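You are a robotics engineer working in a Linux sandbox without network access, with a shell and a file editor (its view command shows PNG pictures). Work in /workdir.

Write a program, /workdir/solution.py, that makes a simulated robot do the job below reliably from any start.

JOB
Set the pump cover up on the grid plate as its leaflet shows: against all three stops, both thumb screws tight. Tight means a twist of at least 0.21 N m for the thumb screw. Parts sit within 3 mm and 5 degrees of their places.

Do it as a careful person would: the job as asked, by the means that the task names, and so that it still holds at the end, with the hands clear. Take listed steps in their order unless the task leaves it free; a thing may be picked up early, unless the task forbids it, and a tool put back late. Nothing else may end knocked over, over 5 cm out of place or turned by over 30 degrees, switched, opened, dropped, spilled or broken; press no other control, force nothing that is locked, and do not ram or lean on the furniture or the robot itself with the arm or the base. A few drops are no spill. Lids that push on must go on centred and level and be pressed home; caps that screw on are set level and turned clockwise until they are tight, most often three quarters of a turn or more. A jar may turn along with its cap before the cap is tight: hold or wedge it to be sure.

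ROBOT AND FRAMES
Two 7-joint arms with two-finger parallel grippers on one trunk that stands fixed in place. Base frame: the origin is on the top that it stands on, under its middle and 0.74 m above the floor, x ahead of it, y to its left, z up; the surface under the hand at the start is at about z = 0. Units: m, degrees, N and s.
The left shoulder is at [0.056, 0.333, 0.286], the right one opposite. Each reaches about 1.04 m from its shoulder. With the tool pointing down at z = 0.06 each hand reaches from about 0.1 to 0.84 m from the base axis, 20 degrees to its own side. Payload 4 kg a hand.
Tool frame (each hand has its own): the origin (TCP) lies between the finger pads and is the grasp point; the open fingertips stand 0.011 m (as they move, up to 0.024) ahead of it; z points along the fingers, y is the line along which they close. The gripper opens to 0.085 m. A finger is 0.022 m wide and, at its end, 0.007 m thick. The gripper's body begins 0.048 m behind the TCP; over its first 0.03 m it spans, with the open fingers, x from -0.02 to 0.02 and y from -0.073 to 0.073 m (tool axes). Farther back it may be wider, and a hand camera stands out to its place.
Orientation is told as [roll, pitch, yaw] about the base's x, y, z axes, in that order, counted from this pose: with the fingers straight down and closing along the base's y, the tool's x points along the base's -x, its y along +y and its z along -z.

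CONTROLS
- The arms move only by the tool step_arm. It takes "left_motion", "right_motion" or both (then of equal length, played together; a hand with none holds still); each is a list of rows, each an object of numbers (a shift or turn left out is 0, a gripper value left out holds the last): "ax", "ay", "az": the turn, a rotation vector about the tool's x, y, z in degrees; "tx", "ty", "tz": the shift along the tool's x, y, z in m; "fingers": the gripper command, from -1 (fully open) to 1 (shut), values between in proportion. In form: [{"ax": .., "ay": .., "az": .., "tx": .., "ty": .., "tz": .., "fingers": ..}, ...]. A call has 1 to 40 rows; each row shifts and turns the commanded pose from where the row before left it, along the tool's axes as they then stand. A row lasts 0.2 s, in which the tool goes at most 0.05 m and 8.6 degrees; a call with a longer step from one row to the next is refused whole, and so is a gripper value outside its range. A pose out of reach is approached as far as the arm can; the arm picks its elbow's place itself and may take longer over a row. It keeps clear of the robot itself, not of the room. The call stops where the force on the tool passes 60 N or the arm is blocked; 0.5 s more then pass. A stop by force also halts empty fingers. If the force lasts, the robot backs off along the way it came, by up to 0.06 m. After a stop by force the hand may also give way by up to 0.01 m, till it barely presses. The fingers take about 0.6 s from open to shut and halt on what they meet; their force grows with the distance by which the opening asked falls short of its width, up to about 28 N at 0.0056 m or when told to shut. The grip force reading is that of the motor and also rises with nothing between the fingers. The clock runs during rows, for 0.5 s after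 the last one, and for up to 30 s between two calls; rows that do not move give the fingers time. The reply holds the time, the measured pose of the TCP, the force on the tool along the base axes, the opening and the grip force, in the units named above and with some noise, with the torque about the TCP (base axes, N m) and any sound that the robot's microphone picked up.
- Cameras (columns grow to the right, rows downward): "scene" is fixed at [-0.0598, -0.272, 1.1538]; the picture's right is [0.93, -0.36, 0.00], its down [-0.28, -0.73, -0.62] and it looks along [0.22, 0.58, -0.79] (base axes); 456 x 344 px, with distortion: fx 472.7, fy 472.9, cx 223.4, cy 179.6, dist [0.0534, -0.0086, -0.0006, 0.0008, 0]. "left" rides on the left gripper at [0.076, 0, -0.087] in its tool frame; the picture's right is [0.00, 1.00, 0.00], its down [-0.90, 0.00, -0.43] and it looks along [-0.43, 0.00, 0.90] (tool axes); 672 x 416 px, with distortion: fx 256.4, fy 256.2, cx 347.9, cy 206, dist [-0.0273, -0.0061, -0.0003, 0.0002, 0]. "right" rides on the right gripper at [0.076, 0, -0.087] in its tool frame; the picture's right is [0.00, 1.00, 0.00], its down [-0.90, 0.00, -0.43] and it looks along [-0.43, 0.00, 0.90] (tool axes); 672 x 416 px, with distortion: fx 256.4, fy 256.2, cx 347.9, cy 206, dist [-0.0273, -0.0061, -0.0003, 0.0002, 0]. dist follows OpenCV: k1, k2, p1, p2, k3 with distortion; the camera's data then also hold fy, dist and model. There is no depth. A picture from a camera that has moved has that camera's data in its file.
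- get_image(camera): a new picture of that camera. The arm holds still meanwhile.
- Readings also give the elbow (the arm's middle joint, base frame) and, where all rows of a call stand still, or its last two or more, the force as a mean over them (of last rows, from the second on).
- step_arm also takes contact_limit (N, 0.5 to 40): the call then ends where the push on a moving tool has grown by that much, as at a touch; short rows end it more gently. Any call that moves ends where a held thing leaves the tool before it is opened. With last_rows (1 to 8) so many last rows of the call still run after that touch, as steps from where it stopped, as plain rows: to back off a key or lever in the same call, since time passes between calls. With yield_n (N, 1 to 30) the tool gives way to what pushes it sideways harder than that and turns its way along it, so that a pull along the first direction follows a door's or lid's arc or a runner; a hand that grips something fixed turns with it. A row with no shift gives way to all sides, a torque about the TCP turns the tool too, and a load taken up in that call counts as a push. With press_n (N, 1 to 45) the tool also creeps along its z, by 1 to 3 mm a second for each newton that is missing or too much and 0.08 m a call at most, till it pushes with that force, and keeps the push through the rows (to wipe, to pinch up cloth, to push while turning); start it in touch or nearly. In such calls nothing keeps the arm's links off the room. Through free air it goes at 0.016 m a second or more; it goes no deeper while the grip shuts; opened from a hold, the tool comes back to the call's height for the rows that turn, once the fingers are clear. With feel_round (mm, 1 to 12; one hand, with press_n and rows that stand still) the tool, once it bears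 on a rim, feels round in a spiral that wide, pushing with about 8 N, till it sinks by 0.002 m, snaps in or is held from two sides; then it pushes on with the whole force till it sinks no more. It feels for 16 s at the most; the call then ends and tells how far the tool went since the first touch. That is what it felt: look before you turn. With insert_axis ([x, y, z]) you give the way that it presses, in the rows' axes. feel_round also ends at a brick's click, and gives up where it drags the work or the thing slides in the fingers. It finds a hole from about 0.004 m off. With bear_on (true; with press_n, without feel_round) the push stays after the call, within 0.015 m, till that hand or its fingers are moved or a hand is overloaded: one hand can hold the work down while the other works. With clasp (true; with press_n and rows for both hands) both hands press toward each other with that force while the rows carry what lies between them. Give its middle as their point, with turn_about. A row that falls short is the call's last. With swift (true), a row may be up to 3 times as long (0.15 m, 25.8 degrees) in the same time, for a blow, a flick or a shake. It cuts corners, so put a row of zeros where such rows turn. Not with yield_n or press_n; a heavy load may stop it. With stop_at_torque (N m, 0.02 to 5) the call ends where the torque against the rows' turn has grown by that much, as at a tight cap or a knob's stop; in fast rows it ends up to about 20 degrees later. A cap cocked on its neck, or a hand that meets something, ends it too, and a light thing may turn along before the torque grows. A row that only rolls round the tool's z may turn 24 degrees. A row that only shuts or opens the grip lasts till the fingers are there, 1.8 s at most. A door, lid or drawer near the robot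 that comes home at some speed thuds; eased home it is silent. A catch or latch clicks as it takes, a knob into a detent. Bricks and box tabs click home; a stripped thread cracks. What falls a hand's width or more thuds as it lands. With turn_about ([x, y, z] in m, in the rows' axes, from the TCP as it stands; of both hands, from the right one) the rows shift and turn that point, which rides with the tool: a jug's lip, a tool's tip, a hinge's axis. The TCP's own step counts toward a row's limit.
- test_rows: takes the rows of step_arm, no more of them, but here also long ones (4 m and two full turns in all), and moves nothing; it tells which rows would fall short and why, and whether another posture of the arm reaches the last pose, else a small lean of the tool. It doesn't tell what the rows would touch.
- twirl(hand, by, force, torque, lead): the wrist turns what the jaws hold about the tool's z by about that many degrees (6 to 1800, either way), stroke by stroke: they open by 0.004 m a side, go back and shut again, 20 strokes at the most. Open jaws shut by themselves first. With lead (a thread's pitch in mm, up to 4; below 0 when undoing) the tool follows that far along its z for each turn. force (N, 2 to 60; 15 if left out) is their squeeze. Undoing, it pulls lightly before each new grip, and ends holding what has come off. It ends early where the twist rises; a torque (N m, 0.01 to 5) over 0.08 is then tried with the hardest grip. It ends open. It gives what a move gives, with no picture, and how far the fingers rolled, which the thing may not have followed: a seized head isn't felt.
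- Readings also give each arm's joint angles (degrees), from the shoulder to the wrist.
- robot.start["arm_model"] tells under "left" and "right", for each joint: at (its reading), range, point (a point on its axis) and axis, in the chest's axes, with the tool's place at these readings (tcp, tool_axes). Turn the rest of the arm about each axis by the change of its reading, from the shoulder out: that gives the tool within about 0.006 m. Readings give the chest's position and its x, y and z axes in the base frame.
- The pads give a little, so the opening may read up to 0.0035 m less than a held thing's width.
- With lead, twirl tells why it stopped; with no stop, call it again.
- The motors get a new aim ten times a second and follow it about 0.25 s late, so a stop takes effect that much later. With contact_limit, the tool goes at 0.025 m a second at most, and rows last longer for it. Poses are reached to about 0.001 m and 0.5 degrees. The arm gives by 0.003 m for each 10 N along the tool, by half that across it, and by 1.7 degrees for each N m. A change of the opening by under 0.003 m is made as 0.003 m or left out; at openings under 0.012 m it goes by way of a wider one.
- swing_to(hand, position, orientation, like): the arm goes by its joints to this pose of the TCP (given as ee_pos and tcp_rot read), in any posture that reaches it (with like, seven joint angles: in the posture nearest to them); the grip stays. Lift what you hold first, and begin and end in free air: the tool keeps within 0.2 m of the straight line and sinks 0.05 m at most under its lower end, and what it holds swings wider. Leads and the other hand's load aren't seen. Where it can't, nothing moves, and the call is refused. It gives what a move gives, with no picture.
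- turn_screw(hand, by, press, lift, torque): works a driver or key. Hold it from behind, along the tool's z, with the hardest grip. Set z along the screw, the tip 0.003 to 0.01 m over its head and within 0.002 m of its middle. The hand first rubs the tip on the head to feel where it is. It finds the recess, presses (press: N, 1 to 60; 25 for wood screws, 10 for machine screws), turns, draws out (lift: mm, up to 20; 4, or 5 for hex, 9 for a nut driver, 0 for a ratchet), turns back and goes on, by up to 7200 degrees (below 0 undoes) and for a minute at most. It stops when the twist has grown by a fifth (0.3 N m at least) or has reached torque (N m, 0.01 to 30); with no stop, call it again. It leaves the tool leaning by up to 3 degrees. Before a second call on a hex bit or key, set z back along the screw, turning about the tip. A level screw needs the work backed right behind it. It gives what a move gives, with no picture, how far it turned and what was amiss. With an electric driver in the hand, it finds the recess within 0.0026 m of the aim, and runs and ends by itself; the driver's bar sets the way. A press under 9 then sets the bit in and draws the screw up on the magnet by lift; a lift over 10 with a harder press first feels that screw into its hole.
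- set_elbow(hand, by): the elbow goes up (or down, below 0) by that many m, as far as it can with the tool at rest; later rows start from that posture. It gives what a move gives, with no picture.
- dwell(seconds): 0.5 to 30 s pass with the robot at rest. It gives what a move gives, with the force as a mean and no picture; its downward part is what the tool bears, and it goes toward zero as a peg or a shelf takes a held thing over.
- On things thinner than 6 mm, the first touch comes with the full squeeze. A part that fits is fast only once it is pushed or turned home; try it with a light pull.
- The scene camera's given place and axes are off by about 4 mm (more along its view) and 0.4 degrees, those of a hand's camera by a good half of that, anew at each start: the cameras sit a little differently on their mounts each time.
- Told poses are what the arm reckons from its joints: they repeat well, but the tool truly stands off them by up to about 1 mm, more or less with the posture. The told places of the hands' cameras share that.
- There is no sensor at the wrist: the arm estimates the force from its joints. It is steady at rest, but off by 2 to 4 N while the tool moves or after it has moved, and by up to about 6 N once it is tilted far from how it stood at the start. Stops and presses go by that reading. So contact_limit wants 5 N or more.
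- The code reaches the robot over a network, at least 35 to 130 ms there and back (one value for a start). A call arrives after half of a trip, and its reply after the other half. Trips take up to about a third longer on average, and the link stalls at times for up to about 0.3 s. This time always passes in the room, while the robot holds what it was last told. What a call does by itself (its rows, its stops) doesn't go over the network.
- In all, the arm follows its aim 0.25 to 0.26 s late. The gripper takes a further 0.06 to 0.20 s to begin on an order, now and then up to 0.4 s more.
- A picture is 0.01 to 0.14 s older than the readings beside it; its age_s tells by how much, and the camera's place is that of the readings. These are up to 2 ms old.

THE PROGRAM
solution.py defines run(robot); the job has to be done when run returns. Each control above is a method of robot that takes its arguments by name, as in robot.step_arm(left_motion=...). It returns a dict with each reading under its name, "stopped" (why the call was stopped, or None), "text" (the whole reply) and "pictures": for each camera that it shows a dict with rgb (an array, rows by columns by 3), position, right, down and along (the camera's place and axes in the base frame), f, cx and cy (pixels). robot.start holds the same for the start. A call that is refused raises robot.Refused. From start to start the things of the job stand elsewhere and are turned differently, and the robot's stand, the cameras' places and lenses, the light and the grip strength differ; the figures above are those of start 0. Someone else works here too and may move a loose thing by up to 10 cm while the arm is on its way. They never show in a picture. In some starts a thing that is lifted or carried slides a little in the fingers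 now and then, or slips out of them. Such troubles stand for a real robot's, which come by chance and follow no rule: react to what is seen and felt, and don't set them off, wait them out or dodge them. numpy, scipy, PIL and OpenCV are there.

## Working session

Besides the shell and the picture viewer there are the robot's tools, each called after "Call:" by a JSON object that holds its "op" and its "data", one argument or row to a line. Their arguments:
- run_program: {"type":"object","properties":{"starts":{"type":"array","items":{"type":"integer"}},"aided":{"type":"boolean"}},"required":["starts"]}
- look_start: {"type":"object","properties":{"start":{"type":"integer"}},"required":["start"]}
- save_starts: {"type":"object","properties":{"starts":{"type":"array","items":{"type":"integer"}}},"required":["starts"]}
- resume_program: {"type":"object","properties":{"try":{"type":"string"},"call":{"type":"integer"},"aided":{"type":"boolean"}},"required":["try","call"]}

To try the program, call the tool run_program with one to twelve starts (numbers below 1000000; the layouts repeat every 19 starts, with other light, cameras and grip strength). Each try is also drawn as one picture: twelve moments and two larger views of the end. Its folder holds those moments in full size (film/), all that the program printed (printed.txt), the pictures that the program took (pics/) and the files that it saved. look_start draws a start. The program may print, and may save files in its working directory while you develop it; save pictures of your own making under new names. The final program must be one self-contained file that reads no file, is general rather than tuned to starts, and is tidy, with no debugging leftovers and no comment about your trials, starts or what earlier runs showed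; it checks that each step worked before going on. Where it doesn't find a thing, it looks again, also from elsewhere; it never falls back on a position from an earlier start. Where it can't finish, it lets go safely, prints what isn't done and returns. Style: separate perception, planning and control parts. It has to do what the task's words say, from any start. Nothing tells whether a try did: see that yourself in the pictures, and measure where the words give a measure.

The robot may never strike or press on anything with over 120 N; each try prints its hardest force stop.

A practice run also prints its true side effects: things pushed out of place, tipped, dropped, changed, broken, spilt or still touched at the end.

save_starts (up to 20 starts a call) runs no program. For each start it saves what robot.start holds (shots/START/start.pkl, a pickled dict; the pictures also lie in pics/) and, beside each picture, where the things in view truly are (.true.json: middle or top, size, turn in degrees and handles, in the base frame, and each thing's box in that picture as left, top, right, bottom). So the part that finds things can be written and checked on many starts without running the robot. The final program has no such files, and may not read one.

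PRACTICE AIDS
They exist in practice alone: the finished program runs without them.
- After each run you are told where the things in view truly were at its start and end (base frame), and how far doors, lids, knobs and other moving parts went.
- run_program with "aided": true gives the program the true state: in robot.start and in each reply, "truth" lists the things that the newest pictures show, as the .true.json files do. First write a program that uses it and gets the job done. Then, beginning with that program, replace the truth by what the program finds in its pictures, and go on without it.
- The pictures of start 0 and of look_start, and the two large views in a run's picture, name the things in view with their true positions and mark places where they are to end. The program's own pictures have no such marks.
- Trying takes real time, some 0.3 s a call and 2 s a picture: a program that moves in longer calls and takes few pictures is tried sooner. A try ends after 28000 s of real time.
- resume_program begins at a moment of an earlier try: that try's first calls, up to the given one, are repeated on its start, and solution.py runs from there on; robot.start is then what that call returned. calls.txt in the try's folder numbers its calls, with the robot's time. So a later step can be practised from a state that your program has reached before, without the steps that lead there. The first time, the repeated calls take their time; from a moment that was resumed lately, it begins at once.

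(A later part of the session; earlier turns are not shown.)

View /workdir/v/a.png

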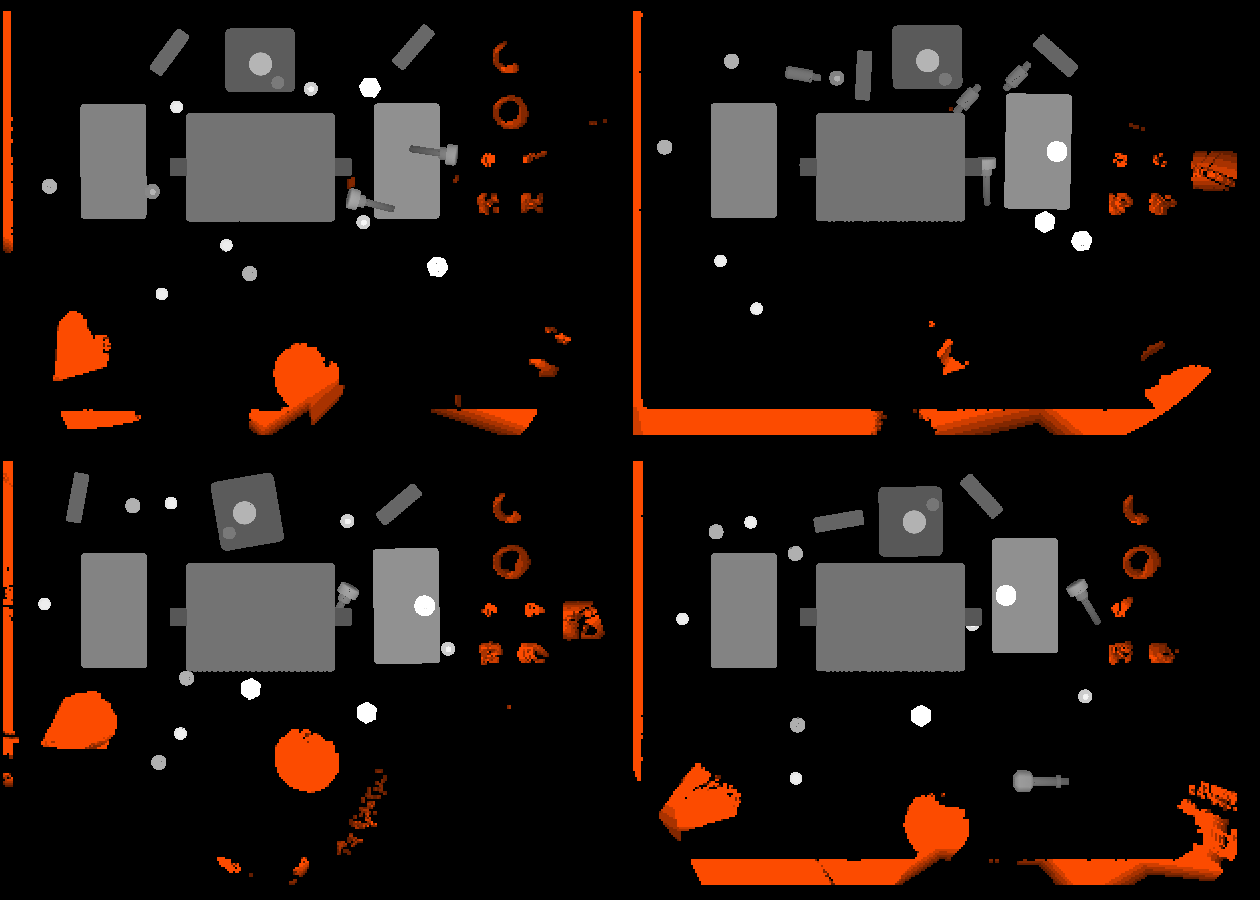

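```bash
cd /workdir && wc -l src/*.py *.py && cat src/00_head.py src/10_kit.py
```

```text
   115 src/00_head.py
   113 src/10_kit.py
   247 src/20_view.py
   321 src/22_parts.py
    62 src/24_clutter.py
   169 src/30_arm.py
   108 src/32_room.py
    96 src/34_views.py
    66 src/40_arm.py
    48 dev.py
    38 kin0.py
    39 lib0.py
    24 ortho0.py
  1297 solution.py
    18 t.py
    12 t1.py
    47 t2.py
    20 tri0.py
    54 tv.py
  2894 total
"""Sets the pump cover up on the grid plate, as its leaflet shows."""
import itertools
from dataclasses import dataclass, field, replace
from functools import cached_property, lru_cache

import cv2
import numpy as np
from scipy import ndimage
from scipy.optimize import least_squares
from scipy.spatial import ConvexHull
from scipy.spatial.transform import Rotation

# ======================================================================================
# Geometry
# ======================================================================================

UP = np.array([0.0, 0.0, 1.0])
TOOL_DOWN = np.diag([-1.0, 1.0, -1.0])


def unit(v):
    v = np.asarray(v, float)
    return v / np.maximum(np.linalg.norm(v, axis=-1, keepdims=True), 1e-12)


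def rotation(vector):
    return Rotation.from_rotvec(vector).as_matrix()


def rotation_vector(matrix):
    return Rotation.from_matrix(matrix).as_rotvec()


def turn_about(axis, angle):
    """Rotations about the coordinate axis with that index, for an array of angles."""
    angle = np.asarray(angle, float)
    i, j = (axis + 1) % 3, (axis + 2) % 3
    matrix = np.zeros(angle.shape + (3, 3))
    matrix[..., axis, axis] = 1.0
    matrix[..., i, i] = matrix[..., j, j] = np.cos(angle)
    matrix[..., j, i] = np.sin(angle)
    matrix[..., i, j] = -np.sin(angle)
    return matrix


def wrap(angle, period=2 * np.pi):
    return (angle + period / 2) % period - period / 2


def angle_between(a, b):
    return float(np.arccos(np.clip(unit(a) @ unit(b), -1.0, 1.0)))


def frame_along(axis, yaw=0.0):
    """A frame whose z is the axis, turned about it by the yaw."""
    swing = np.cross(UP, axis)
    if np.linalg.norm(swing) < 1e-9:
        swing = np.array([1.0, 0.0, 0.0])
    return rotation(unit(swing) * angle_between(UP, axis)) @ turn_about(2, yaw)


def ramp(x, low, high):
    """0 at low and beyond it, 1 at high and beyond it."""
    return np.clip((x - low) / (high - low), 0, 1)


def box_skin(low, high, spacing):
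    """Points on the faces of a box."""
    ticks = [np.linspace(a, b, int(np.ceil((b - a) / spacing)) + 1) for a, b in zip(low, high)]
    points = np.stack(np.meshgrid(*ticks), -1).reshape(-1, 3)
    return points[(np.isclose(points, low) | np.isclose(points, high)).any(1)]


@dataclass(frozen=True, eq=False)
class Pose:
    """A place and an orientation; `a * b` chains poses and `a(points)` carries points."""
    p: np.ndarray
    R: np.ndarray

    def __mul__(self, other):
        return Pose(self.p + self.R @ other.p, self.R @ other.R)

    def __call__(self, points):
        return np.asarray(points, float) @ self.R.T + self.p

    def inverse(self):
        return Pose(-self.R.T @ self.p, self.R.T)

    def shifted(self, by):
        return Pose(self.p + by, self.R)

    def nudged(self, twist):
        """Shifted by the first three numbers, and turned about its place by the last three."""
        return Pose(self.p + twist[:3], rotation(twist[3:6]) @ self.R)

    @property
    def axis(self):
        return self.R[:, 2]

    @property
    def yaw(self):
        return float(np.arctan2(self.R[1, 0], self.R[0, 0]))


def level_pose(x, y, z, yaw=0.0):
    return Pose(np.array([x, y, z], float), turn_about(2, yaw))


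ORIGIN = level_pose(0, 0, 0)


def tool_turn(yaw, lean=0.0):
    """The tool pointing down; a lean above zero tips it about its y with the camera up."""
    return turn_about(2, yaw) @ TOOL_DOWN @ turn_about(1, lean)


# ======================================================================================
# The kit and its leaflet. Lengths are in metres, but shapes are given in millimetres.
# The plate's frame lies at its middle hole, on its top, with x to the right and y away from
# the yellow stripe. A round part's frame lies at its lower tip, with z along it.
# ======================================================================================

MM = 0.001
PITCH = 0.030
PLATE_TOP = 0.016
GRID = [(u, v) for u in range(-3, 4) for v in range(-2, 3)]
INSERTS = [(-2, 0), (2, 0)]
HOLE_RADIUS = 0.004
PEG_LENGTH = 0.013


def hole_point(hole):
    return np.array([hole[0] * PITCH, hole[1] * PITCH, 0.0])


GRID_POINTS = np.array([hole_point(hole) for hole in GRID])


def lathe(*rings, at=(0, 0), sides=32):
    """The corners of a convex solid made of rings, each given as (height, radius)."""
    turn = np.arange(sides) * 2 * np.pi / sides
    return MM * np.concatenate([
        np.column_stack([at[0] + r * np.cos(turn), at[1] + r * np.sin(turn), np.full(sides, z)])
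        for z, r in rings])


def slab(xs, ys, zs, rounding):
    """The corners of a block whose upright edges are rounded."""
    return np.concatenate([
        lathe((zs[0], rounding), (zs[1], rounding), at=(x, y), sides=12)
        for x in (xs[0] + rounding, xs[1] - rounding) for y in (ys[0] + rounding, ys[1] - rounding)])


@dataclass(frozen=True, eq=False)
class Kind:
    """One sort of part: its convex pieces in its own paint and in bare metal, and its holes."""
    name: str
    paint: str
    painted: list
    bare: list = ()
    holes: list = ()        # (x, y, z, radius) of each mouth
    flat: bool = False      # lies on its face; all others are round
    lying: float = 90.0     # its tilt when it lies on the bench
    facets: int = 0         # turns about z that look the same; 0 for any

    @property
    def pieces(self):
        return [*self.painted, *self.bare]

    @cached_property
    def corners(self):
        return np.concatenate(self.pieces)

    @cached_property
    def middle(self):
        """The middle of its painted bulk."""
        hulls = [ConvexHull(piece) for piece in self.painted]
        return np.average([(h.min_bound + h.max_bound) / 2 for h in hulls], 0, [h.volume for h in hulls])

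    @cached_property
    def skin(self):
        """Points spread closely over its surface."""
        points = []
        for piece in self.pieces:
            inner = piece.mean(0)
            planes = ConvexHull(piece - inner).equations
            rays = box_skin(piece.min(0), piece.max(0), 0.0014) - inner
            points.append(inner + rays / (rays @ planes[:, :3].T / -planes[:, 3]).max(1, keepdims=True))
        return np.concatenate(points)


PEG = lathe((0, 3.1), (0.7, 3.7), (13, 3.7))
REST = Kind("rest", "blue", [lathe((13, 9.8), (32, 9.8), (33, 8.8))], [PEG])
STOP = Kind("stop", "red", [lathe((13, 7.9), (48.2, 7.9), (51, 5.1))], [PEG])
POST = Kind("heel post", "green", [lathe((13, 8.9), (40.3, 8.9), (41, 8.2))],
            [PEG, lathe((41, 3.7), (50.5, 3.7), (52, 2.4))])
TOWER = Kind("tower", "black", [lathe((13, 7.9), (17, 7.9)), lathe((17, 4.9), (55, 4.9)),
                                lathe((54.5, 8), (59.5, 15), (75, 15), (81, 8), sides=6)],
             [PEG], lying=84.0, facets=6)
SCREW = Kind("thumb screw", "gold", [lathe((46, 7.9), (57, 7.9)), lathe((57, 14), (68.2, 14), (69, 13.4))],
             [lathe((0, 2.8), (1, 3.6), (46, 3.8))], lying=80.0)
STRAP = Kind("strap", "orange", [slab((-31.8, 39.9), (-10, 10), (0, 11.8), 2)],
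             holes=[(0, 0, 12, 4.5), (30, 0, 12, 4)], flat=True, facets=1)
COVER = Kind("cover", "grey", [slab((-51, 51), (-41.6, 51.4), (0, 8.5), 7.5), lathe((8, 17), (34, 16.5)),
                               lathe((8, 9), (17, 9), at=(25.8, -28))],
             holes=[(0, 0, 33.6, 9.2), (25.8, -28, 17, 5)]
             + [(x, y, 8.5, 2.8) for x in (-43, 43) for y in (-33.75, 43.3)], flat=True, facets=1)
PLATE = Kind("plate", "grey", [slab((-110, 110), (-80, 80), (-16, 0), 4),
                               slab((-135, 135), (-12, 12), (-16, -8), 1)], flat=True, facets=1)
HOLDERS = [Kind("holder", "grey", [slab((-48, 48), (-85, 85), (0, top), 5)], flat=True, facets=2,
                holes=[(x, y, top, 4) for x in (-28, 28) for y in (-62, 0, 62)]) for top in (20, 24)]
COUNTS = {REST: 3, STOP: 3, POST: 2, COVER: 1, STRAP: 2, SCREW: 2, TOWER: 2}


@dataclass(eq=False)
class Part:
    kind: Kind
    pose: Pose

    @property
    def middle(self):
        return self.pose(self.kind.middle)

    def covers(self, points, gap):
        """Which points lie within about that gap of one of the part's pieces."""
        local = self.pose.inverse()(points)
        return np.any([((local > piece.min(0) - gap) & (local < piece.max(0) + gap)).all(-1)
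                       for piece in self.kind.pieces], 0)
```

```bash
cd /workdir && cat src/20_view.py
```

```text
# ======================================================================================
# Perception: pictures
# ======================================================================================

class Lens:
    """Maps points in a camera's own frame to pixels and back."""

    def __init__(self, picture):
        self.focal = np.array([picture["f"], picture.get("fy", picture["f"])])
        self.centre = np.array([picture["cx"], picture["cy"]])
        self.dist = np.array(picture.get("dist", np.zeros(5)), float)
        self.shape = picture["rgb"].shape[:2]

    def pixels(self, local):
        x, y = np.moveaxis(local[..., :2] / np.maximum(local[..., 2:], 1e-4), -1, 0)
        k1, k2, p1, p2, k3 = self.dist
        r2 = np.minimum(x * x + y * y, 3.0)
        gain = 1 + r2 * (k1 + r2 * (k2 + r2 * k3))
        bent = np.stack([x * gain + 2 * p1 * x * y + p2 * (r2 + 2 * x * x),
                         y * gain + 2 * p2 * x * y + p1 * (r2 + 2 * y * y)], -1)
        return np.clip(bent * self.focal + self.centre, -5000, 5000)

    def rays(self, pixels):
        pixels = np.asarray(pixels, float)
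        local = np.concatenate([(pixels - self.centre) / self.focal, np.ones_like(pixels[..., :1])], -1)
        for _ in range(5):
            local[..., :2] += (pixels - self.pixels(local)) / self.focal
        return unit(local)

    def cover(self, solids):
        """The pixels that convex solids, given as points in the camera's frame, cover."""
        mask = np.zeros(self.shape, np.uint8)
        for points in solids:
            points = points[points[:, 2] > 0.01]
            if len(points) > 2:
                cv2.fillConvexPoly(mask, cv2.convexHull(np.round(self.pixels(points)).astype(np.int32)), 1)
        return mask


def sample(image, pixels, method=cv2.INTER_LINEAR):
    """The image between its pixels; zero outside it."""
    flat = np.asarray(pixels, np.float32).reshape(-1, 2)
    count = len(flat)
    padded = np.zeros((-(-max(count, 1) // 512) * 512, 2), np.float32)
    padded[:count] = flat
    values = cv2.remap(image, padded.reshape(-1, 512, 2), None, method)
    return values.reshape(len(padded), -1)[:count].reshape(np.shape(pixels)[:-1] + image.shape[2:])


class Camera:
    """A camera's lens and, for a hand's camera, how it sits on the tool."""

    def __init__(self, picture):
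        self.lens = Lens(picture)
        self.mount = CAMERA_IN_TOOL
        self.white = np.array([0.97, 1.0, 1.06], np.float32)
        self.masks = {}

    def beside_hand(self, opening):
        """The pixels that the gripper leaves free at this opening."""
        key = round(opening / 0.002)
        if key not in self.masks:
            into = CAMERA_IN_TOOL.inverse()
            hand = self.lens.cover(into(box_skin(*box, 0.01)) for box in hand_boxes(key * 0.002)[:7])
            self.masks[key] = 1 - cv2.dilate(hand, np.ones((15, 15), np.uint8))
        return self.masks[key]


PAINTS = ["unseen", "other", "bench", "grey", "black", "red", "blue", "green", "orange", "gold"]


class View:
    """One picture with the place it was taken from."""

    def __init__(self, camera, picture, tool=None, opening=None):
        self.camera, self.lens, self.tool = camera, camera.lens, tool
        axes = np.column_stack([picture["right"], picture["down"], picture["along"]])
        self.told = Pose(np.array(picture["position"], float), Rotation.from_matrix(axes).as_matrix())
        self.rgb = np.asarray(picture["rgb"], np.uint8)
        self.free = np.ones(self.lens.shape, np.uint8) if tool is None else camera.beside_hand(opening)

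    @property
    def pose(self):
        return self.told if self.tool is None else self.tool * self.camera.mount

    def pixels(self, points):
        return self.lens.pixels(self.pose.inverse()(points))

    def rays(self, pixels):
        return self.lens.rays(pixels) @ self.pose.R.T

    def sees(self, points):
        return sample(self.free, self.pixels(points)) > 0

    def scale(self, point):
        """Pixels for each metre, at this point."""
        return self.lens.focal[0] / max(self.pose.inverse()(point)[2], 0.02)

    @cached_property
    def paints(self):
        """For each paint, how much each pixel looks like it, from 0 to 255."""
        red, green, blue = cv2.split(
            (cv2.GaussianBlur(self.rgb.astype(np.float32), (0, 0), 0.6) + 8) / self.camera.white)
        a, b = np.log(red / green), np.log(blue / green)
        light = np.maximum(np.maximum(red, green), blue) / np.percentile(green[self.free > 0], 80)
        hue = (red - green) / np.maximum(red - blue, 1)
        lit, warm = ramp(light, .25, .4), ramp(-b, .4, .8) * ramp(light, .2, .35)
        plain = ramp(np.maximum(np.abs(a), np.abs(b)), .7, .45)
        paints = {
            "red": ramp(a, .55, 1.0) * ramp(hue, .6, .75),
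            "blue": ramp(b - a, .5, 1.0) * ramp(b, .1, .3),
            "green": ramp(np.minimum(-a, -b), .12, .4),
            "orange": warm * ramp(hue, .33, .37) * ramp(hue, .65, .55),
            "gold": warm * ramp(hue, .22, .26) * ramp(hue, .385, .345),
            "black": ramp(light, .5, .3) * plain,
            "grey": ramp(np.abs(b - a), .16, .1) * ramp(np.abs(a), .2, .1) * lit,
            "bench": np.maximum(ramp(a - b, .1, .16) * ramp(a - b, .55, .45) * ramp(a, -.08, -.02) * lit,
                                warm * ramp(hue, .255, .225) * ramp(hue, 0, .05))}
        paints["bench"][self.rgb.min(-1) > 232] = 1
        return {name: (255 * paint).astype(np.uint8) for name, paint in paints.items()}

    @cached_property
    def labels(self):
        """Each pixel's paint as an index into PAINTS."""
        stack = np.stack([self.paints.get(name, np.full(self.lens.shape, 100, np.uint8)) for name in PAINTS[1:]])
        return (stack.argmax(0) + 1).astype(np.uint8) * self.free


def flat_grid(xs, ys, z):
    return np.stack([*np.meshgrid(xs, ys, indexing="ij"), np.full((len(xs), len(ys)), z)], -1)


# ======================================================================================
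# Perception: the grid plate
# ======================================================================================

BETWEEN_HOLES = np.array([hole_point((u + .5, v + .5)) for u in range(-3, 3) for v in range(-2, 2)])


def find_plate(views, cell=0.002):
    """The plate's rough pose from its pattern of holes and its stripe, or None."""
    xs, ys = np.arange(0.0, 0.85, cell), np.arange(-0.8, 0.8, cell)
    ground = flat_grid(xs, ys, PLATE_TOP)
    holes, yellow, weight = np.zeros((3,) + ground.shape[:2], np.float32)
    for view in views:
        light = np.log(sample(view.rgb, view.pixels(ground)).astype(np.float32) + 12)
        near = np.linalg.norm(ground - view.pose.p, axis=-1) * 256 / view.lens.focal[0]
        trust = view.sees(ground) * np.clip(0.4 / near, 0, 1) ** 3
        green = light[..., 1]
        warmth = green - light[..., 2]
        holes += trust * np.clip(cv2.GaussianBlur(green, (0, 0), 4) - cv2.GaussianBlur(green, (0, 0), 1.2), -.15, .3)
        yellow += trust * np.clip(cv2.GaussianBlur(warmth, (0, 0), 1) - cv2.GaussianBlur(warmth, (0, 0), 6), -.1, .3)
        weight += trust
    holes, yellow = holes / (weight + 0.2), yellow / (weight + 0.2)
    stripe = np.array([(u, -0.0735, 0) for u in np.linspace(-.09, .09, 13)])
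    reach = int(0.125 / cell)

    def response(image, points, yaw):
        kernel = np.zeros((2 * reach + 1,) * 2, np.float32)
        cells = np.round(points @ turn_about(2, yaw).T / cell).astype(int) + reach
        kernel[cells[:, 0], cells[:, 1]] = 1 / len(points)
        return cv2.filter2D(image, -1, kernel, borderType=cv2.BORDER_CONSTANT)

    best, plate = 0.1, None
    for yaw in np.radians(np.arange(-180, 1, 2.5)):
        score = (response(holes, GRID_POINTS, yaw) - response(np.maximum(holes, 0), BETWEEN_HOLES, yaw)
                 + 0.4 * response(yellow, stripe, yaw))
        i, j = np.unravel_index(score.argmax(), score.shape)
        if score[i, j] > best:
            best, plate = score[i, j], level_pose(xs[i], ys[j], PLATE_TOP, yaw)
    return plate


def measure_hole(view, centre, R, radius=HOLE_RADIUS, search=0.005, surround=0.0025):
    """The middle of the dark round hole near this point of a face with the frame R, or None."""
    cell = 0.0004
    ticks = np.arange(-(radius + search + surround), radius + search + surround, cell)
    patch = flat_grid(ticks, ticks, 0.0)
    pixels = view.pixels(centre + patch @ R.T)
    light = sample(view.rgb, pixels)[..., :2].mean(-1, dtype=np.float32)
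    soft = cv2.GaussianBlur(light, (0, 0), 0.6 * radius / cell)
    soft[np.linalg.norm(patch, axis=-1) > search] = np.inf
    middle = patch[np.unravel_index(soft.argmin(), soft.shape)]
    for _ in range(3):
        apart = np.linalg.norm(patch - middle, axis=-1)
        ring = light[(apart > radius + 0.6 * surround) & (apart < radius + 1.4 * surround)]
        level, core = np.median(ring), np.median(light[apart < radius / 2])
        if core > 0.65 * level or level < 25:
            return None
        dark = np.clip((0.65 * level + 0.35 * core - light) / (level - core) * 4 + 0.5, 0, 1)
        dark *= apart < radius + 0.7 * surround
        middle = (patch * dark[..., None]).sum((0, 1)) / dark.sum()
    size = np.sqrt(dark.sum() / np.pi) * cell
    plain = np.abs(ring - level).max() < 0.45 * (level - core)
    inside = sample(view.free, pixels[apart < radius + 1.4 * surround]).all()
    if plain and inside and 0.8 * radius < size < 1.25 * radius:
        return centre + R @ middle
    return None


def measure_grid(view, plate, search=0.005):
    """The plate's holes that show plainly in a view: their points on the plate, and their pixels."""
    points, pixels = [], []
    for hole, point in zip(GRID, GRID_POINTS):
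        centre = plate(point)
        line = view.pose.p - centre
        if hole not in INSERTS and view.sees(centre) and view.scale(centre) > 550 and unit(line)[2] > 0.6:
            found = measure_hole(view, centre, plate.R, search=search)
            if found is not None:
                points.append(point)
                pixels.append(view.pixels(found))
    return np.array(points).reshape(-1, 3), np.array(pixels).reshape(-1, 2)


def plate_colour(views, plate):
    """How the grey plate looks to the camera that took these views."""
    colours = np.concatenate([sample(view.rgb, view.pixels(plate(BETWEEN_HOLES)))[view.sees(plate(BETWEEN_HOLES))]
                              for view in views]).astype(np.float32) + 8
    return np.median(colours / colours[:, 1:2], 0)


def calibrate(sightings, plate):
    """A hand camera's mount and the plate's pose, from (view, points, pixels) of its holes."""
    count = len(sightings)
    owner = np.concatenate([np.full(len(points), i) for i, (_, points, _) in enumerate(sightings)])
    points, pixels = (np.concatenate([sighting[k] for sighting in sightings]) for k in (1, 2))
    tool_p = np.array([view.tool.p for view, _, _ in sightings])
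    tool_R = np.array([view.tool.R for view, _, _ in sightings])
    lens = sightings[0][0].lens
    plate = level_pose(*plate.p[:2], PLATE_TOP, plate.yaw)
    spread = np.concatenate([[.003] * 3, [.005] * 3, [.02, .02, .0006, .05],
                             np.tile([.0003] * 3 + [.001] * 3, count)])

    def unpack(x):
        x = x * spread
        return (CAMERA_IN_TOOL.nudged(x[:6]), plate.nudged(np.r_[x[6:9], 0, 0, x[9]]), x[10:].reshape(-1, 6))

    def residuals(x):
        mount, placed, play = unpack(x)
        offsets = placed(points) - (tool_p + play[:, :3])[owner]
        in_tool = np.einsum("ni,nij->nj", offsets, (rotation(play[:, 3:]) @ tool_R)[owner])
        errors = (lens.pixels(mount.inverse()(in_tool)) - pixels).ravel() / 0.25
        return np.concatenate([errors / (1 + (errors / 3) ** 2) ** 0.25, x])

    return unpack(least_squares(residuals, np.zeros(len(spread)), max_nfev=30).x)[:2]
```

```bash
cd /workdir && cat src/22_parts.py src/24_clutter.py
```

```text
# ======================================================================================
# Perception: fitting a part's shape to pictures
# ======================================================================================

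@dataclass
class Outline:
    """Points on the edges that a part shows in a view, with the normals that lead off it."""
    points: np.ndarray
    pixels: np.ndarray
    normals: np.ndarray
    bare: np.ndarray
    shown: float


def trace(corners, pixels, spacing):
    """Evenly spaced points round a convex figure: their places, pixels and outward normals."""
    order = cv2.convexHull(pixels.astype(np.float32), returnPoints=False)[:, 0]
    corners, pixels = corners[order], pixels[order]
    steps = np.roll(pixels, -1, 0) - pixels
    lengths = np.maximum(np.linalg.norm(steps, axis=1), 1e-6)
    normals = steps[:, ::-1] * [1, -1] / lengths[:, None]
    ends = np.cumsum(lengths)
    at = np.arange(0, ends[-1], max(spacing, ends[-1] / 150))
    i = np.searchsorted(ends, at)
    share = (1 - (ends[i] - at) / lengths[i])[:, None]
    points = corners[i] + share * (np.roll(corners, -1, 0) - corners)[i]
    return points, pixels[i] + share * steps[i], normals[i], (normals, (normals * pixels).sum(1))


def outline(kind, pose, view, with_bare=False, spacing=2.0):
    figures = [trace(pose(piece), view.pixels(pose(piece)), spacing)
               for piece in (kind.pieces if with_bare else kind.painted)]
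    rows = []
    for i, (points, pixels, normals, _) in enumerate(figures):
        bare, keep = i >= len(kind.painted), np.ones(len(points), bool)
        for j, (*_, (sides, limits)) in enumerate(figures):
            if j != i and (bare or j < len(kind.painted)):
                keep &= (pixels @ sides.T - limits).max(1) > 1.0
        rows.append((points[keep], pixels[keep], normals[keep], np.full(keep.sum(), bare)))
    if unit(view.pose.p - pose.p) @ pose.axis > 0.45:
        for x, y, z, radius in kind.holes:
            rim = pose(lathe((z, radius), at=(x, y), sides=24))
            points, pixels, normals, _ = trace(rim, view.pixels(rim), spacing / 2)
            rows.append((points, pixels, -normals, np.zeros(len(points), bool)))
    points, pixels, normals, bare = (np.concatenate(column) for column in zip(*rows))
    keep = sample(view.free, pixels) > 0
    return Outline(points[keep], pixels[keep], normals[keep], bare[keep], keep.mean() if len(keep) else 0.0)


def find_edges(view, paint, line, reach):
    """How far along each normal the part's edge is seen, in pixels, and how plainly."""
    ticks = np.arange(-reach - 2, reach + 2.1, 0.5)
    probes = line.pixels[:, None] + ticks[:, None] * line.normals[:, None]
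    painted = sample(view.paints[paint], probes) / 255.0
    colours = sample(view.rgb, probes).astype(np.float32)
    falls = painted[:, 1:-7] - painted[:, 7:-1]
    changes = np.linalg.norm(colours[:, 2:-6] - colours[:, 6:-2], axis=-1)
    strength = np.where(line.bare[:, None], changes / (changes + 35), falls)
    best = (strength * (1 - 0.4 * (ticks[4:-4] / (reach + 0.5)) ** 2)).argmax(1)
    rows = np.arange(len(best))
    across = colours[rows[:, None], best[:, None] + np.arange(9)] ** 2.2
    span = across[:, :1] - across[:, -1:]
    inside = np.clip(((across - across[:, -1:]) * span).sum(-1) / ((span ** 2).sum(-1) + 1), 0, 1)
    offsets = ticks[best + 4] + np.where(line.bare, 0, np.clip(0.5 * inside.sum(1) - 2.25, -1, 1))
    return offsets, np.clip(strength[rows, best], 0, 1)


LOOSE = np.array([0.01, 0.01, 0.01, 0.4, 0.4, 0.4])
ON_BENCH = np.array([0.01, 0.01, 0.0005, 1e-4, 1e-4, 0.2])
COARSE, FINE = (9, 6, 4, 2.5), (3, 2, 1.5)


def fit(kind, pose, views, reaches, spread=LOOSE, frame=np.eye(3)):
    """The pose that lays the part's outline on the views. The spread tells how far it is
    expected to shift along and turn about the frame's axes."""
    turn = np.kron(np.eye(2), frame)
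    prior = turn @ np.diag(1 / np.asarray(spread) ** 2) @ turn.T
    moved = np.zeros(6)
    for reach in reaches:
        pivot, rows = pose(kind.middle), []
        for view in views:
            line = outline(kind, pose, view, with_bare=reach < 2.5)
            if len(line.points) > 5:
                offsets, strength = find_edges(view, kind.paint, line, reach)
                local = view.pose.inverse()(line.points)
                slant = -(line.normals * local[:, :2]).sum(1) / local[:, 2]
                pull = np.column_stack([line.normals, slant]) @ view.pose.R.T * view.lens.focal[0] / local[:, 2:]
                weight = ramp(strength, 0.25, 0.7) * np.where(line.bare, 0.5, 1) * 100 / (40 + len(offsets))
                rows.append((np.hstack([pull, np.cross(line.points - pivot, pull)]), offsets, weight))
        if not rows:
            break
        J, offsets, weight = (np.concatenate(column) for column in zip(*rows))
        step = np.zeros(6)
        for width in (reach, reach / 2, reach / 3):
            trust = weight / (1 + ((offsets - J @ step) / width) ** 2) ** 2
            step = np.linalg.solve((J.T * trust) @ J + prior, (J.T * trust) @ offsets - prior @ moved)
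        moved += step
        turned = rotation(step[3:]) @ pose.R
        pose = Pose(pivot + step[:3] - turned @ kind.middle, turned)
    return pose


def support(kind, pose, view, reach=1.0, bare=False):
    """The share of the painted or bare outline that a view bears out, or None if little shows."""
    line = outline(kind, pose, view, with_bare=bare)
    if line.shown < 0.5 or (line.bare == bare).sum() < 4:
        return None
    offsets, strength = find_edges(view, kind.paint, line, reach)
    return float((ramp(strength, 0.2, 0.6) * (np.abs(offsets) < reach + 0.5))[line.bare == bare].mean())


def likeness(kind, pose, view):
    """The area over which a view's paints suit the part, less that where they don't: in square
    metres, and as a share of the part's painted area."""
    height = pose.inverse()(view.pose.p)[2]
    shapes = [(piece, 1) for piece in kind.painted] + [(piece, 2) for piece in kind.bare]
    shapes.sort(key=lambda shape: -abs(shape[0][:, 2].mean() - height))
    shapes += [(lathe((z, r), at=(x, y), sides=12), 3) for x, y, z, r in kind.holes]
    figures = [view.pixels(pose(piece)) for piece, _ in shapes]
    spread = np.concatenate(figures)
    low, high = (np.clip(edge, 0, view.lens.shape[::-1]).astype(int) for edge in (spread.min(0), spread.max(0) + 2))
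    if (high <= low).any():
        return 0.0, 0.0
    window = np.s_[low[1]:high[1], low[0]:high[0]]
    canvas = np.zeros_like(view.free[window])
    for figure, (_, value) in zip(figures, shapes):
        cv2.fillConvexPoly(canvas, cv2.convexHull(((figure - low) * 8).astype(np.int32)), value, shift=3)
    canvas *= view.free[window]
    paint, bench = view.paints[kind.paint][window] / 255, view.paints["bench"][window] / 255
    core = cv2.erode((canvas == 1).astype(np.uint8), np.ones((3, 3), np.uint8), borderValue=0) > 0
    area = ((2 * paint - 1)[core].sum() + (0.4 - 1.4 * paint - 0.8 * bench)[canvas == 2].sum()
            + 2 * (1 - 2 * paint)[canvas == 3].sum())
    return area / view.scale(pose(kind.middle)) ** 2, min(area / (core.sum() + 5), 1.2)


def most_of(values):
    """The mean of the better two thirds, which allows for some views being blocked."""
    values = sorted(value for value in values if value is not None)
    return float(np.mean(values[len(values) // 3:])) if values else 0.0


def agreement(kind, pose, views, **options):
    return most_of(support(kind, pose, view, **options) for view in views)


def filling(kind, pose, views):
    return most_of(likeness(kind, pose, view)[1] for view in views)


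def best_views(views, point, count):
    """Views that show a point from near by and from different sides."""
    around = point + 0.03 * np.concatenate([np.eye(3), -np.eye(3)[:2]])
    worth = {view: view.sees(around).mean() ** 3 * ramp(unit(view.pose.p - point)[2], 0.2, 0.5)
             / np.linalg.norm(view.pose.p - point) for view in views if view.sees(point)}
    chosen = []
    while worth and len(chosen) < count:
        chosen.append(max(worth, key=worth.get))
        del worth[chosen[-1]]
        for view in worth:
            worth[view] *= 0.4 + 0.6 * ramp(angle_between(view.pose.p - point, chosen[-1].pose.p - point), 0, 0.6)
    return chosen


def centred(kind, point, R):
    return Pose(point - R @ kind.middle, R)


def tilt_of(pose):
    return float(np.degrees(angle_between(pose.axis, UP)))


def resting_tilts(kind):
    """The tilts at which a part rests on a level face, each with how far a fit may be off it."""
    if kind.flat:
        return [(0.0, 7)]
    return [(0.0, 6), (kind.lying, 4)] + [(180.0, 6)] * (kind is not POST)


def oddness(kind, pose):
    """How unlikely it is for a part to be at rest in this pose."""
    tilt, lowest = tilt_of(pose), pose(kind.corners)[:, 2].min()
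    if tilt < 12 and not kind.flat:
        astray = max(-lowest, lowest - 0.024, 0)
    else:
        astray = min(abs(lowest - level) + 0.002 * (level > 0) for level in (0, PLATE_TOP, .02, .024, .036, .044))
    leaning = all(abs(tilt - resting) > 0.5 for resting, _ in resting_tilts(kind))
    return 0.12 * leaning + max(astray - 0.0015, 0) / 0.025


def merit(kind, pose, views):
    """How well a pose explains the views."""
    metal = agreement(kind, pose, views, bare=True) if kind.bare and 45 < tilt_of(pose) < 135 else 0.6
    return 0.6 * agreement(kind, pose, views) + 0.4 * filling(kind, pose, views) + (0.6 if kind is SCREW else 0.2) * (metal - 0.6) - oddness(kind, pose)


def level_across(pose):
    return unit(np.cross(UP, pose.axis) + [1e-9, 0, 0])


def tilted(kind, pose, tilt):
    return centred(kind, pose(kind.middle), rotation(level_across(pose) * np.radians(tilt - tilt_of(pose))) @ pose.R)


def fit_resting(kind, pose, views, tilt, reaches):
    """The best pose at a given tilt."""
    across = level_across(pose)
    frame = np.column_stack([across, np.cross(UP, across), UP])
    turns = [1e-4, 0.3 if kind is TOWER and 45 < tilt < 135 else 1e-4, 0.4]
    return fit(kind, tilted(kind, pose, tilt), views, reaches, [.01, .01, .01, *turns], frame)


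def refine(kind, pose, views, reaches=FINE):
    """The best pose near a rough one; it is level where the part seems to rest on something level."""
    if kind is TOWER:
        pose = max((fit(kind, Pose(pose.p, pose.R @ turn_about(2, spin)), views, reaches)
                    for spin in np.radians([0, 20, 40])), key=lambda spun: agreement(kind, spun, views))
    starts = [pose]
    if kind is SCREW and 45 < tilt_of(pose) < 135:
        starts += [tilted(kind, pose, tilt_of(pose) + change) for change in (-18, -9, 9, 18)]
    free = max((fit(kind, start, views, reaches) for start in starts), key=lambda p: merit(kind, p, views))
    tilt, leeway = min(resting_tilts(kind), key=lambda pair: abs(pair[0] - tilt_of(free)))
    level = fit_resting(kind, free, views, tilt, FINE)
    if abs(tilt_of(free) - tilt) < leeway / 2:
        return level
    return max(level, free, key=lambda candidate: merit(kind, candidate, views))


def right_way_round(kind, pose, views):
    """Of a part whose paint looks alike from both ends, the pose that the rest of it bears out."""
    if kind not in (REST, STOP, POST, STRAP):
        return pose
    swapped = centred(kind, pose(kind.middle), pose.R @ turn_about(2 if kind.flat else 1, np.pi))
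    return max(pose, refine(kind, swapped, views), key=lambda candidate: merit(kind, candidate, views))


# ======================================================================================
# Perception: finding the parts
# ======================================================================================

BENCH_LOW, BENCH_HIGH = np.array([-0.385, -0.40, -PLATE_TOP]), np.array([0.42, 0.235, 0.08])
SURE = 0.5


class Votes:
    """For the cells of a box over the bench, which share of the views show each paint there."""
    CELL = 0.004

    def __init__(self, views, plate, low=BENCH_LOW, high=BENCH_HIGH):
        low, high = np.maximum(low, BENCH_LOW), np.minimum(high, BENCH_HIGH)
        ticks = [np.arange(a + self.CELL / 2, b, self.CELL) for a, b in zip(low, high)]
        self.cells = plate(np.stack(np.meshgrid(*ticks, indexing="ij"), -1))
        flat = self.cells.reshape(-1, 3)
        counts = np.zeros((len(PAINTS), len(flat)), np.uint8)
        for view in views:
            near = np.flatnonzero(((flat - view.pose.p) ** 2).sum(1) < 0.6 ** 2)
            counts[sample(view.labels, view.pixels(flat[near]), cv2.INTER_NEAREST), near] += 1
        self.counts = counts.reshape((-1,) + self.cells.shape[:3])
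        self.seen = self.counts[1:].sum(0, dtype=np.uint8)

    def share(self, paint):
        count = self.counts[PAINTS.index(paint)].astype(np.float32)
        return (count >= 2) * count / (self.seen + np.float32(0.5))

    def blobs(self, kind):
        """Places where a part of this kind may be, the likeliest first. The cover shows by its bore."""
        solid = ramp(self.share("black" if kind is COVER else kind.paint), 0.3, 0.85)
        dense = ndimage.gaussian_filter(solid, 1.5, mode="constant")
        dense -= 1.5 * ndimage.uniform_filter(solid, (17, 17, 3))
        if kind is COVER:
            dense *= ramp(ndimage.uniform_filter(self.share("grey")[..., :2].mean(-1), 17), 0.2, 0.5)[..., None]
        span = 9 if kind is STRAP else 5
        for _ in range(24 if kind is TOWER else 8):
            peak = np.unravel_index(dense.argmax(), dense.shape)
            if dense[peak] < 0.05:
                return
            around = tuple(slice(max(i - span, 0), i + span + 1) for i in peak)
            yield np.average(self.cells[around].reshape(-1, 3), 0, solid[around].ravel() ** 2 + 1e-9)
            apart = np.linalg.norm((self.cells[around[:2]] - self.cells[peak])[..., :2], axis=-1)
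            dense[around[:2]] *= apart > span * self.CELL


def guesses(kind, point):
    """Rough poses for a part whose paint was seen round a point."""
    if kind is COVER:
        base = 0.0 if point[2] < 0.045 else point[2] - 0.03
        return [level_pose(*point[:2], base, yaw) for yaw in np.radians(range(0, 360, 12))]
    if kind is STRAP:
        return [centred(kind, point, turn_about(2, yaw)) for yaw in np.radians(range(0, 180, 15))]
    ends = 180 if kind in (REST, STOP, POST) else 360
    turns = [turn_about(2, yaw) @ turn_about(1, np.radians(kind.lying)) for yaw in np.radians(range(0, ends, 30))]
    bulk = np.array([0, 0, 0.067]) if kind is TOWER else kind.middle
    return [Pose(point - R @ bulk, R) for R in [np.eye(3), *turns] + [turn_about(1, np.pi)] * (kind is not POST)]


def identify(kind, point, views):
    """The best pose for a part of this kind near a point, and how well it explains the views."""
    views = best_views(views, point, 4)
    if len(views) < 2:
        return None, 0.0
    rough = sorted(guesses(kind, point), key=lambda pose: -most_of(likeness(kind, pose, view)[0] for view in views))
    if filling(kind, rough[0], views) < 0.05:
        return None, 0.0
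    rough = rough[:3] + [pose for pose in rough[3:] if abs(pose.axis[2]) > 0.99 and not kind.flat]
    poses = [fit_resting(kind, pose, views, tilt_of(pose), COARSE) for pose in rough]
    poses = [pose for pose in poses if agreement(kind, pose, views) > 0.35]
    poses = sorted(poses, key=lambda pose: -merit(kind, pose, views))[:2]
    poses = [right_way_round(kind, refine(kind, pose, views, COARSE[2:] + FINE[1:]), views) for pose in poses]
    return max(((pose, merit(kind, pose, views)) for pose in poses), key=lambda pair: pair[1], default=(None, 0.0))


def find_parts(kind, votes, views, known=()):
    """The parts of a kind that the views show, apart from known ones, each with its merit."""
    taken, found = [part for part in known if part.kind is kind], []
    for point in votes.blobs(kind):
        if not any(part.covers(point, 0.003) for part in taken):
            pose, sureness = identify(kind, point, views)
            if sureness > SURE and not any(part.covers(pose(kind.middle), 0.002) for part in taken):
                taken.append(Part(kind, pose))
                found.append((sureness, taken[-1]))
    return sorted(found, key=lambda pair: -pair[0])

def find_holders(votes, views, plate):
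    """The loose blocks that parts come in."""
    ground = votes.cells[:, :, 0]
    grey = votes.share("grey")[..., 1:4].mean(-1) * ~Part(PLATE, plate).covers(ground, 0.004)
    offsets = flat_grid(*[np.arange(-27, 28) * votes.CELL] * 2, 0.0)
    yaws = np.radians(np.arange(0, 180, 3))
    scores = []
    for yaw in yaws:
        beyond = (np.abs(offsets @ turn_about(2, yaw))[..., :2] - HOLDERS[0].corners.max(0)[:2]).max(-1)
        inside, ring = beyond < -0.002, np.abs(beyond - 0.008) < 0.005
        kernel = (inside / inside.sum() - ring / ring.sum()).astype(np.float32)
        scores.append(cv2.filter2D(grey.astype(np.float32), -1, kernel, borderType=cv2.BORDER_CONSTANT))
    scores, holders = np.array(scores), []
    for _ in range(4):
        turn, i, j = np.unravel_index(scores.argmax(), scores.shape)
        if scores[turn, i, j] < 0.35:
            break
        scores[:, np.linalg.norm(ground - ground[i, j], axis=-1) < 0.09] = 0
        near = best_views(views, ground[i, j], 5)
        rough = level_pose(*ground[i, j, :2], 0.0, plate.yaw + yaws[turn])
        fits = [Part(kind, fit(kind, rough, near, COARSE + FINE, ON_BENCH)) for kind in HOLDERS]
        best = max(fits, key=lambda part: agreement(part.kind, part.pose, near))
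        if agreement(best.kind, best.pose, near) > 0.5:
            holders.append(best)
    return holders


class Clutter:
    """Things of unknown shape: what is left of a block over the bench once every line of sight
    that reaches the bench has been cut out of it."""
    CELL = 0.003
    LEVELS = np.array([0.003, 0.010, 0.019, 0.030, 0.041])
    TOPS = np.array([0.011, 0.020, 0.031, 0.042, 0.055])

    def __init__(self, plate):
        ticks = [np.arange(a, b, self.CELL) for a, b in zip(BENCH_LOW[:2], BENCH_HIGH[:2] + [0.1, 0])]
        self.plate = plate
        self.cells = plate(np.stack(np.meshgrid(*ticks, self.LEVELS - PLATE_TOP, indexing="ij"), -1))
        self.empty = np.zeros(self.cells.shape[:3], bool)
        self.doubts = np.zeros(self.cells.shape[:3], np.uint8)

    def add(self, view, parts):
        """Takes in a view; what these parts and the plate cover in it is accounted for."""
        into = view.pose.inverse()
        known = view.lens.cover(into(part.pose(piece)) for part in [*parts, Part(PLATE, self.plate)]
                                for piece in part.kind.pieces)
        bench = (view.labels == PAINTS.index("bench")).astype(np.uint8)
        strange = view.free & (1 - bench) & (1 - cv2.dilate(known, np.ones((7, 7), np.uint8)))
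        near = np.linalg.norm(self.cells[:, :, 0] - view.pose.p, axis=-1) < 0.5
        verdicts = sample(cv2.erode(bench, np.ones((2, 2), np.uint8)) + 2 * strange,
                          view.pixels(self.cells[near]), cv2.INTER_NEAREST)
        self.empty[near] |= verdicts == 1
        self.doubts[near] = np.minimum(self.doubts[near] + (verdicts == 2), 9)

    def tops(self):
        """Points on top of the clutter."""
        solid = np.logical_and.accumulate((self.doubts >= 2) & ~self.empty, axis=-1)
        solid &= ndimage.binary_opening(solid[..., 0], np.ones((2, 2)))[..., None]
        points = self.cells[solid]
        points[:, 2] = self.TOPS[np.nonzero(solid)[2]]
        return points
```

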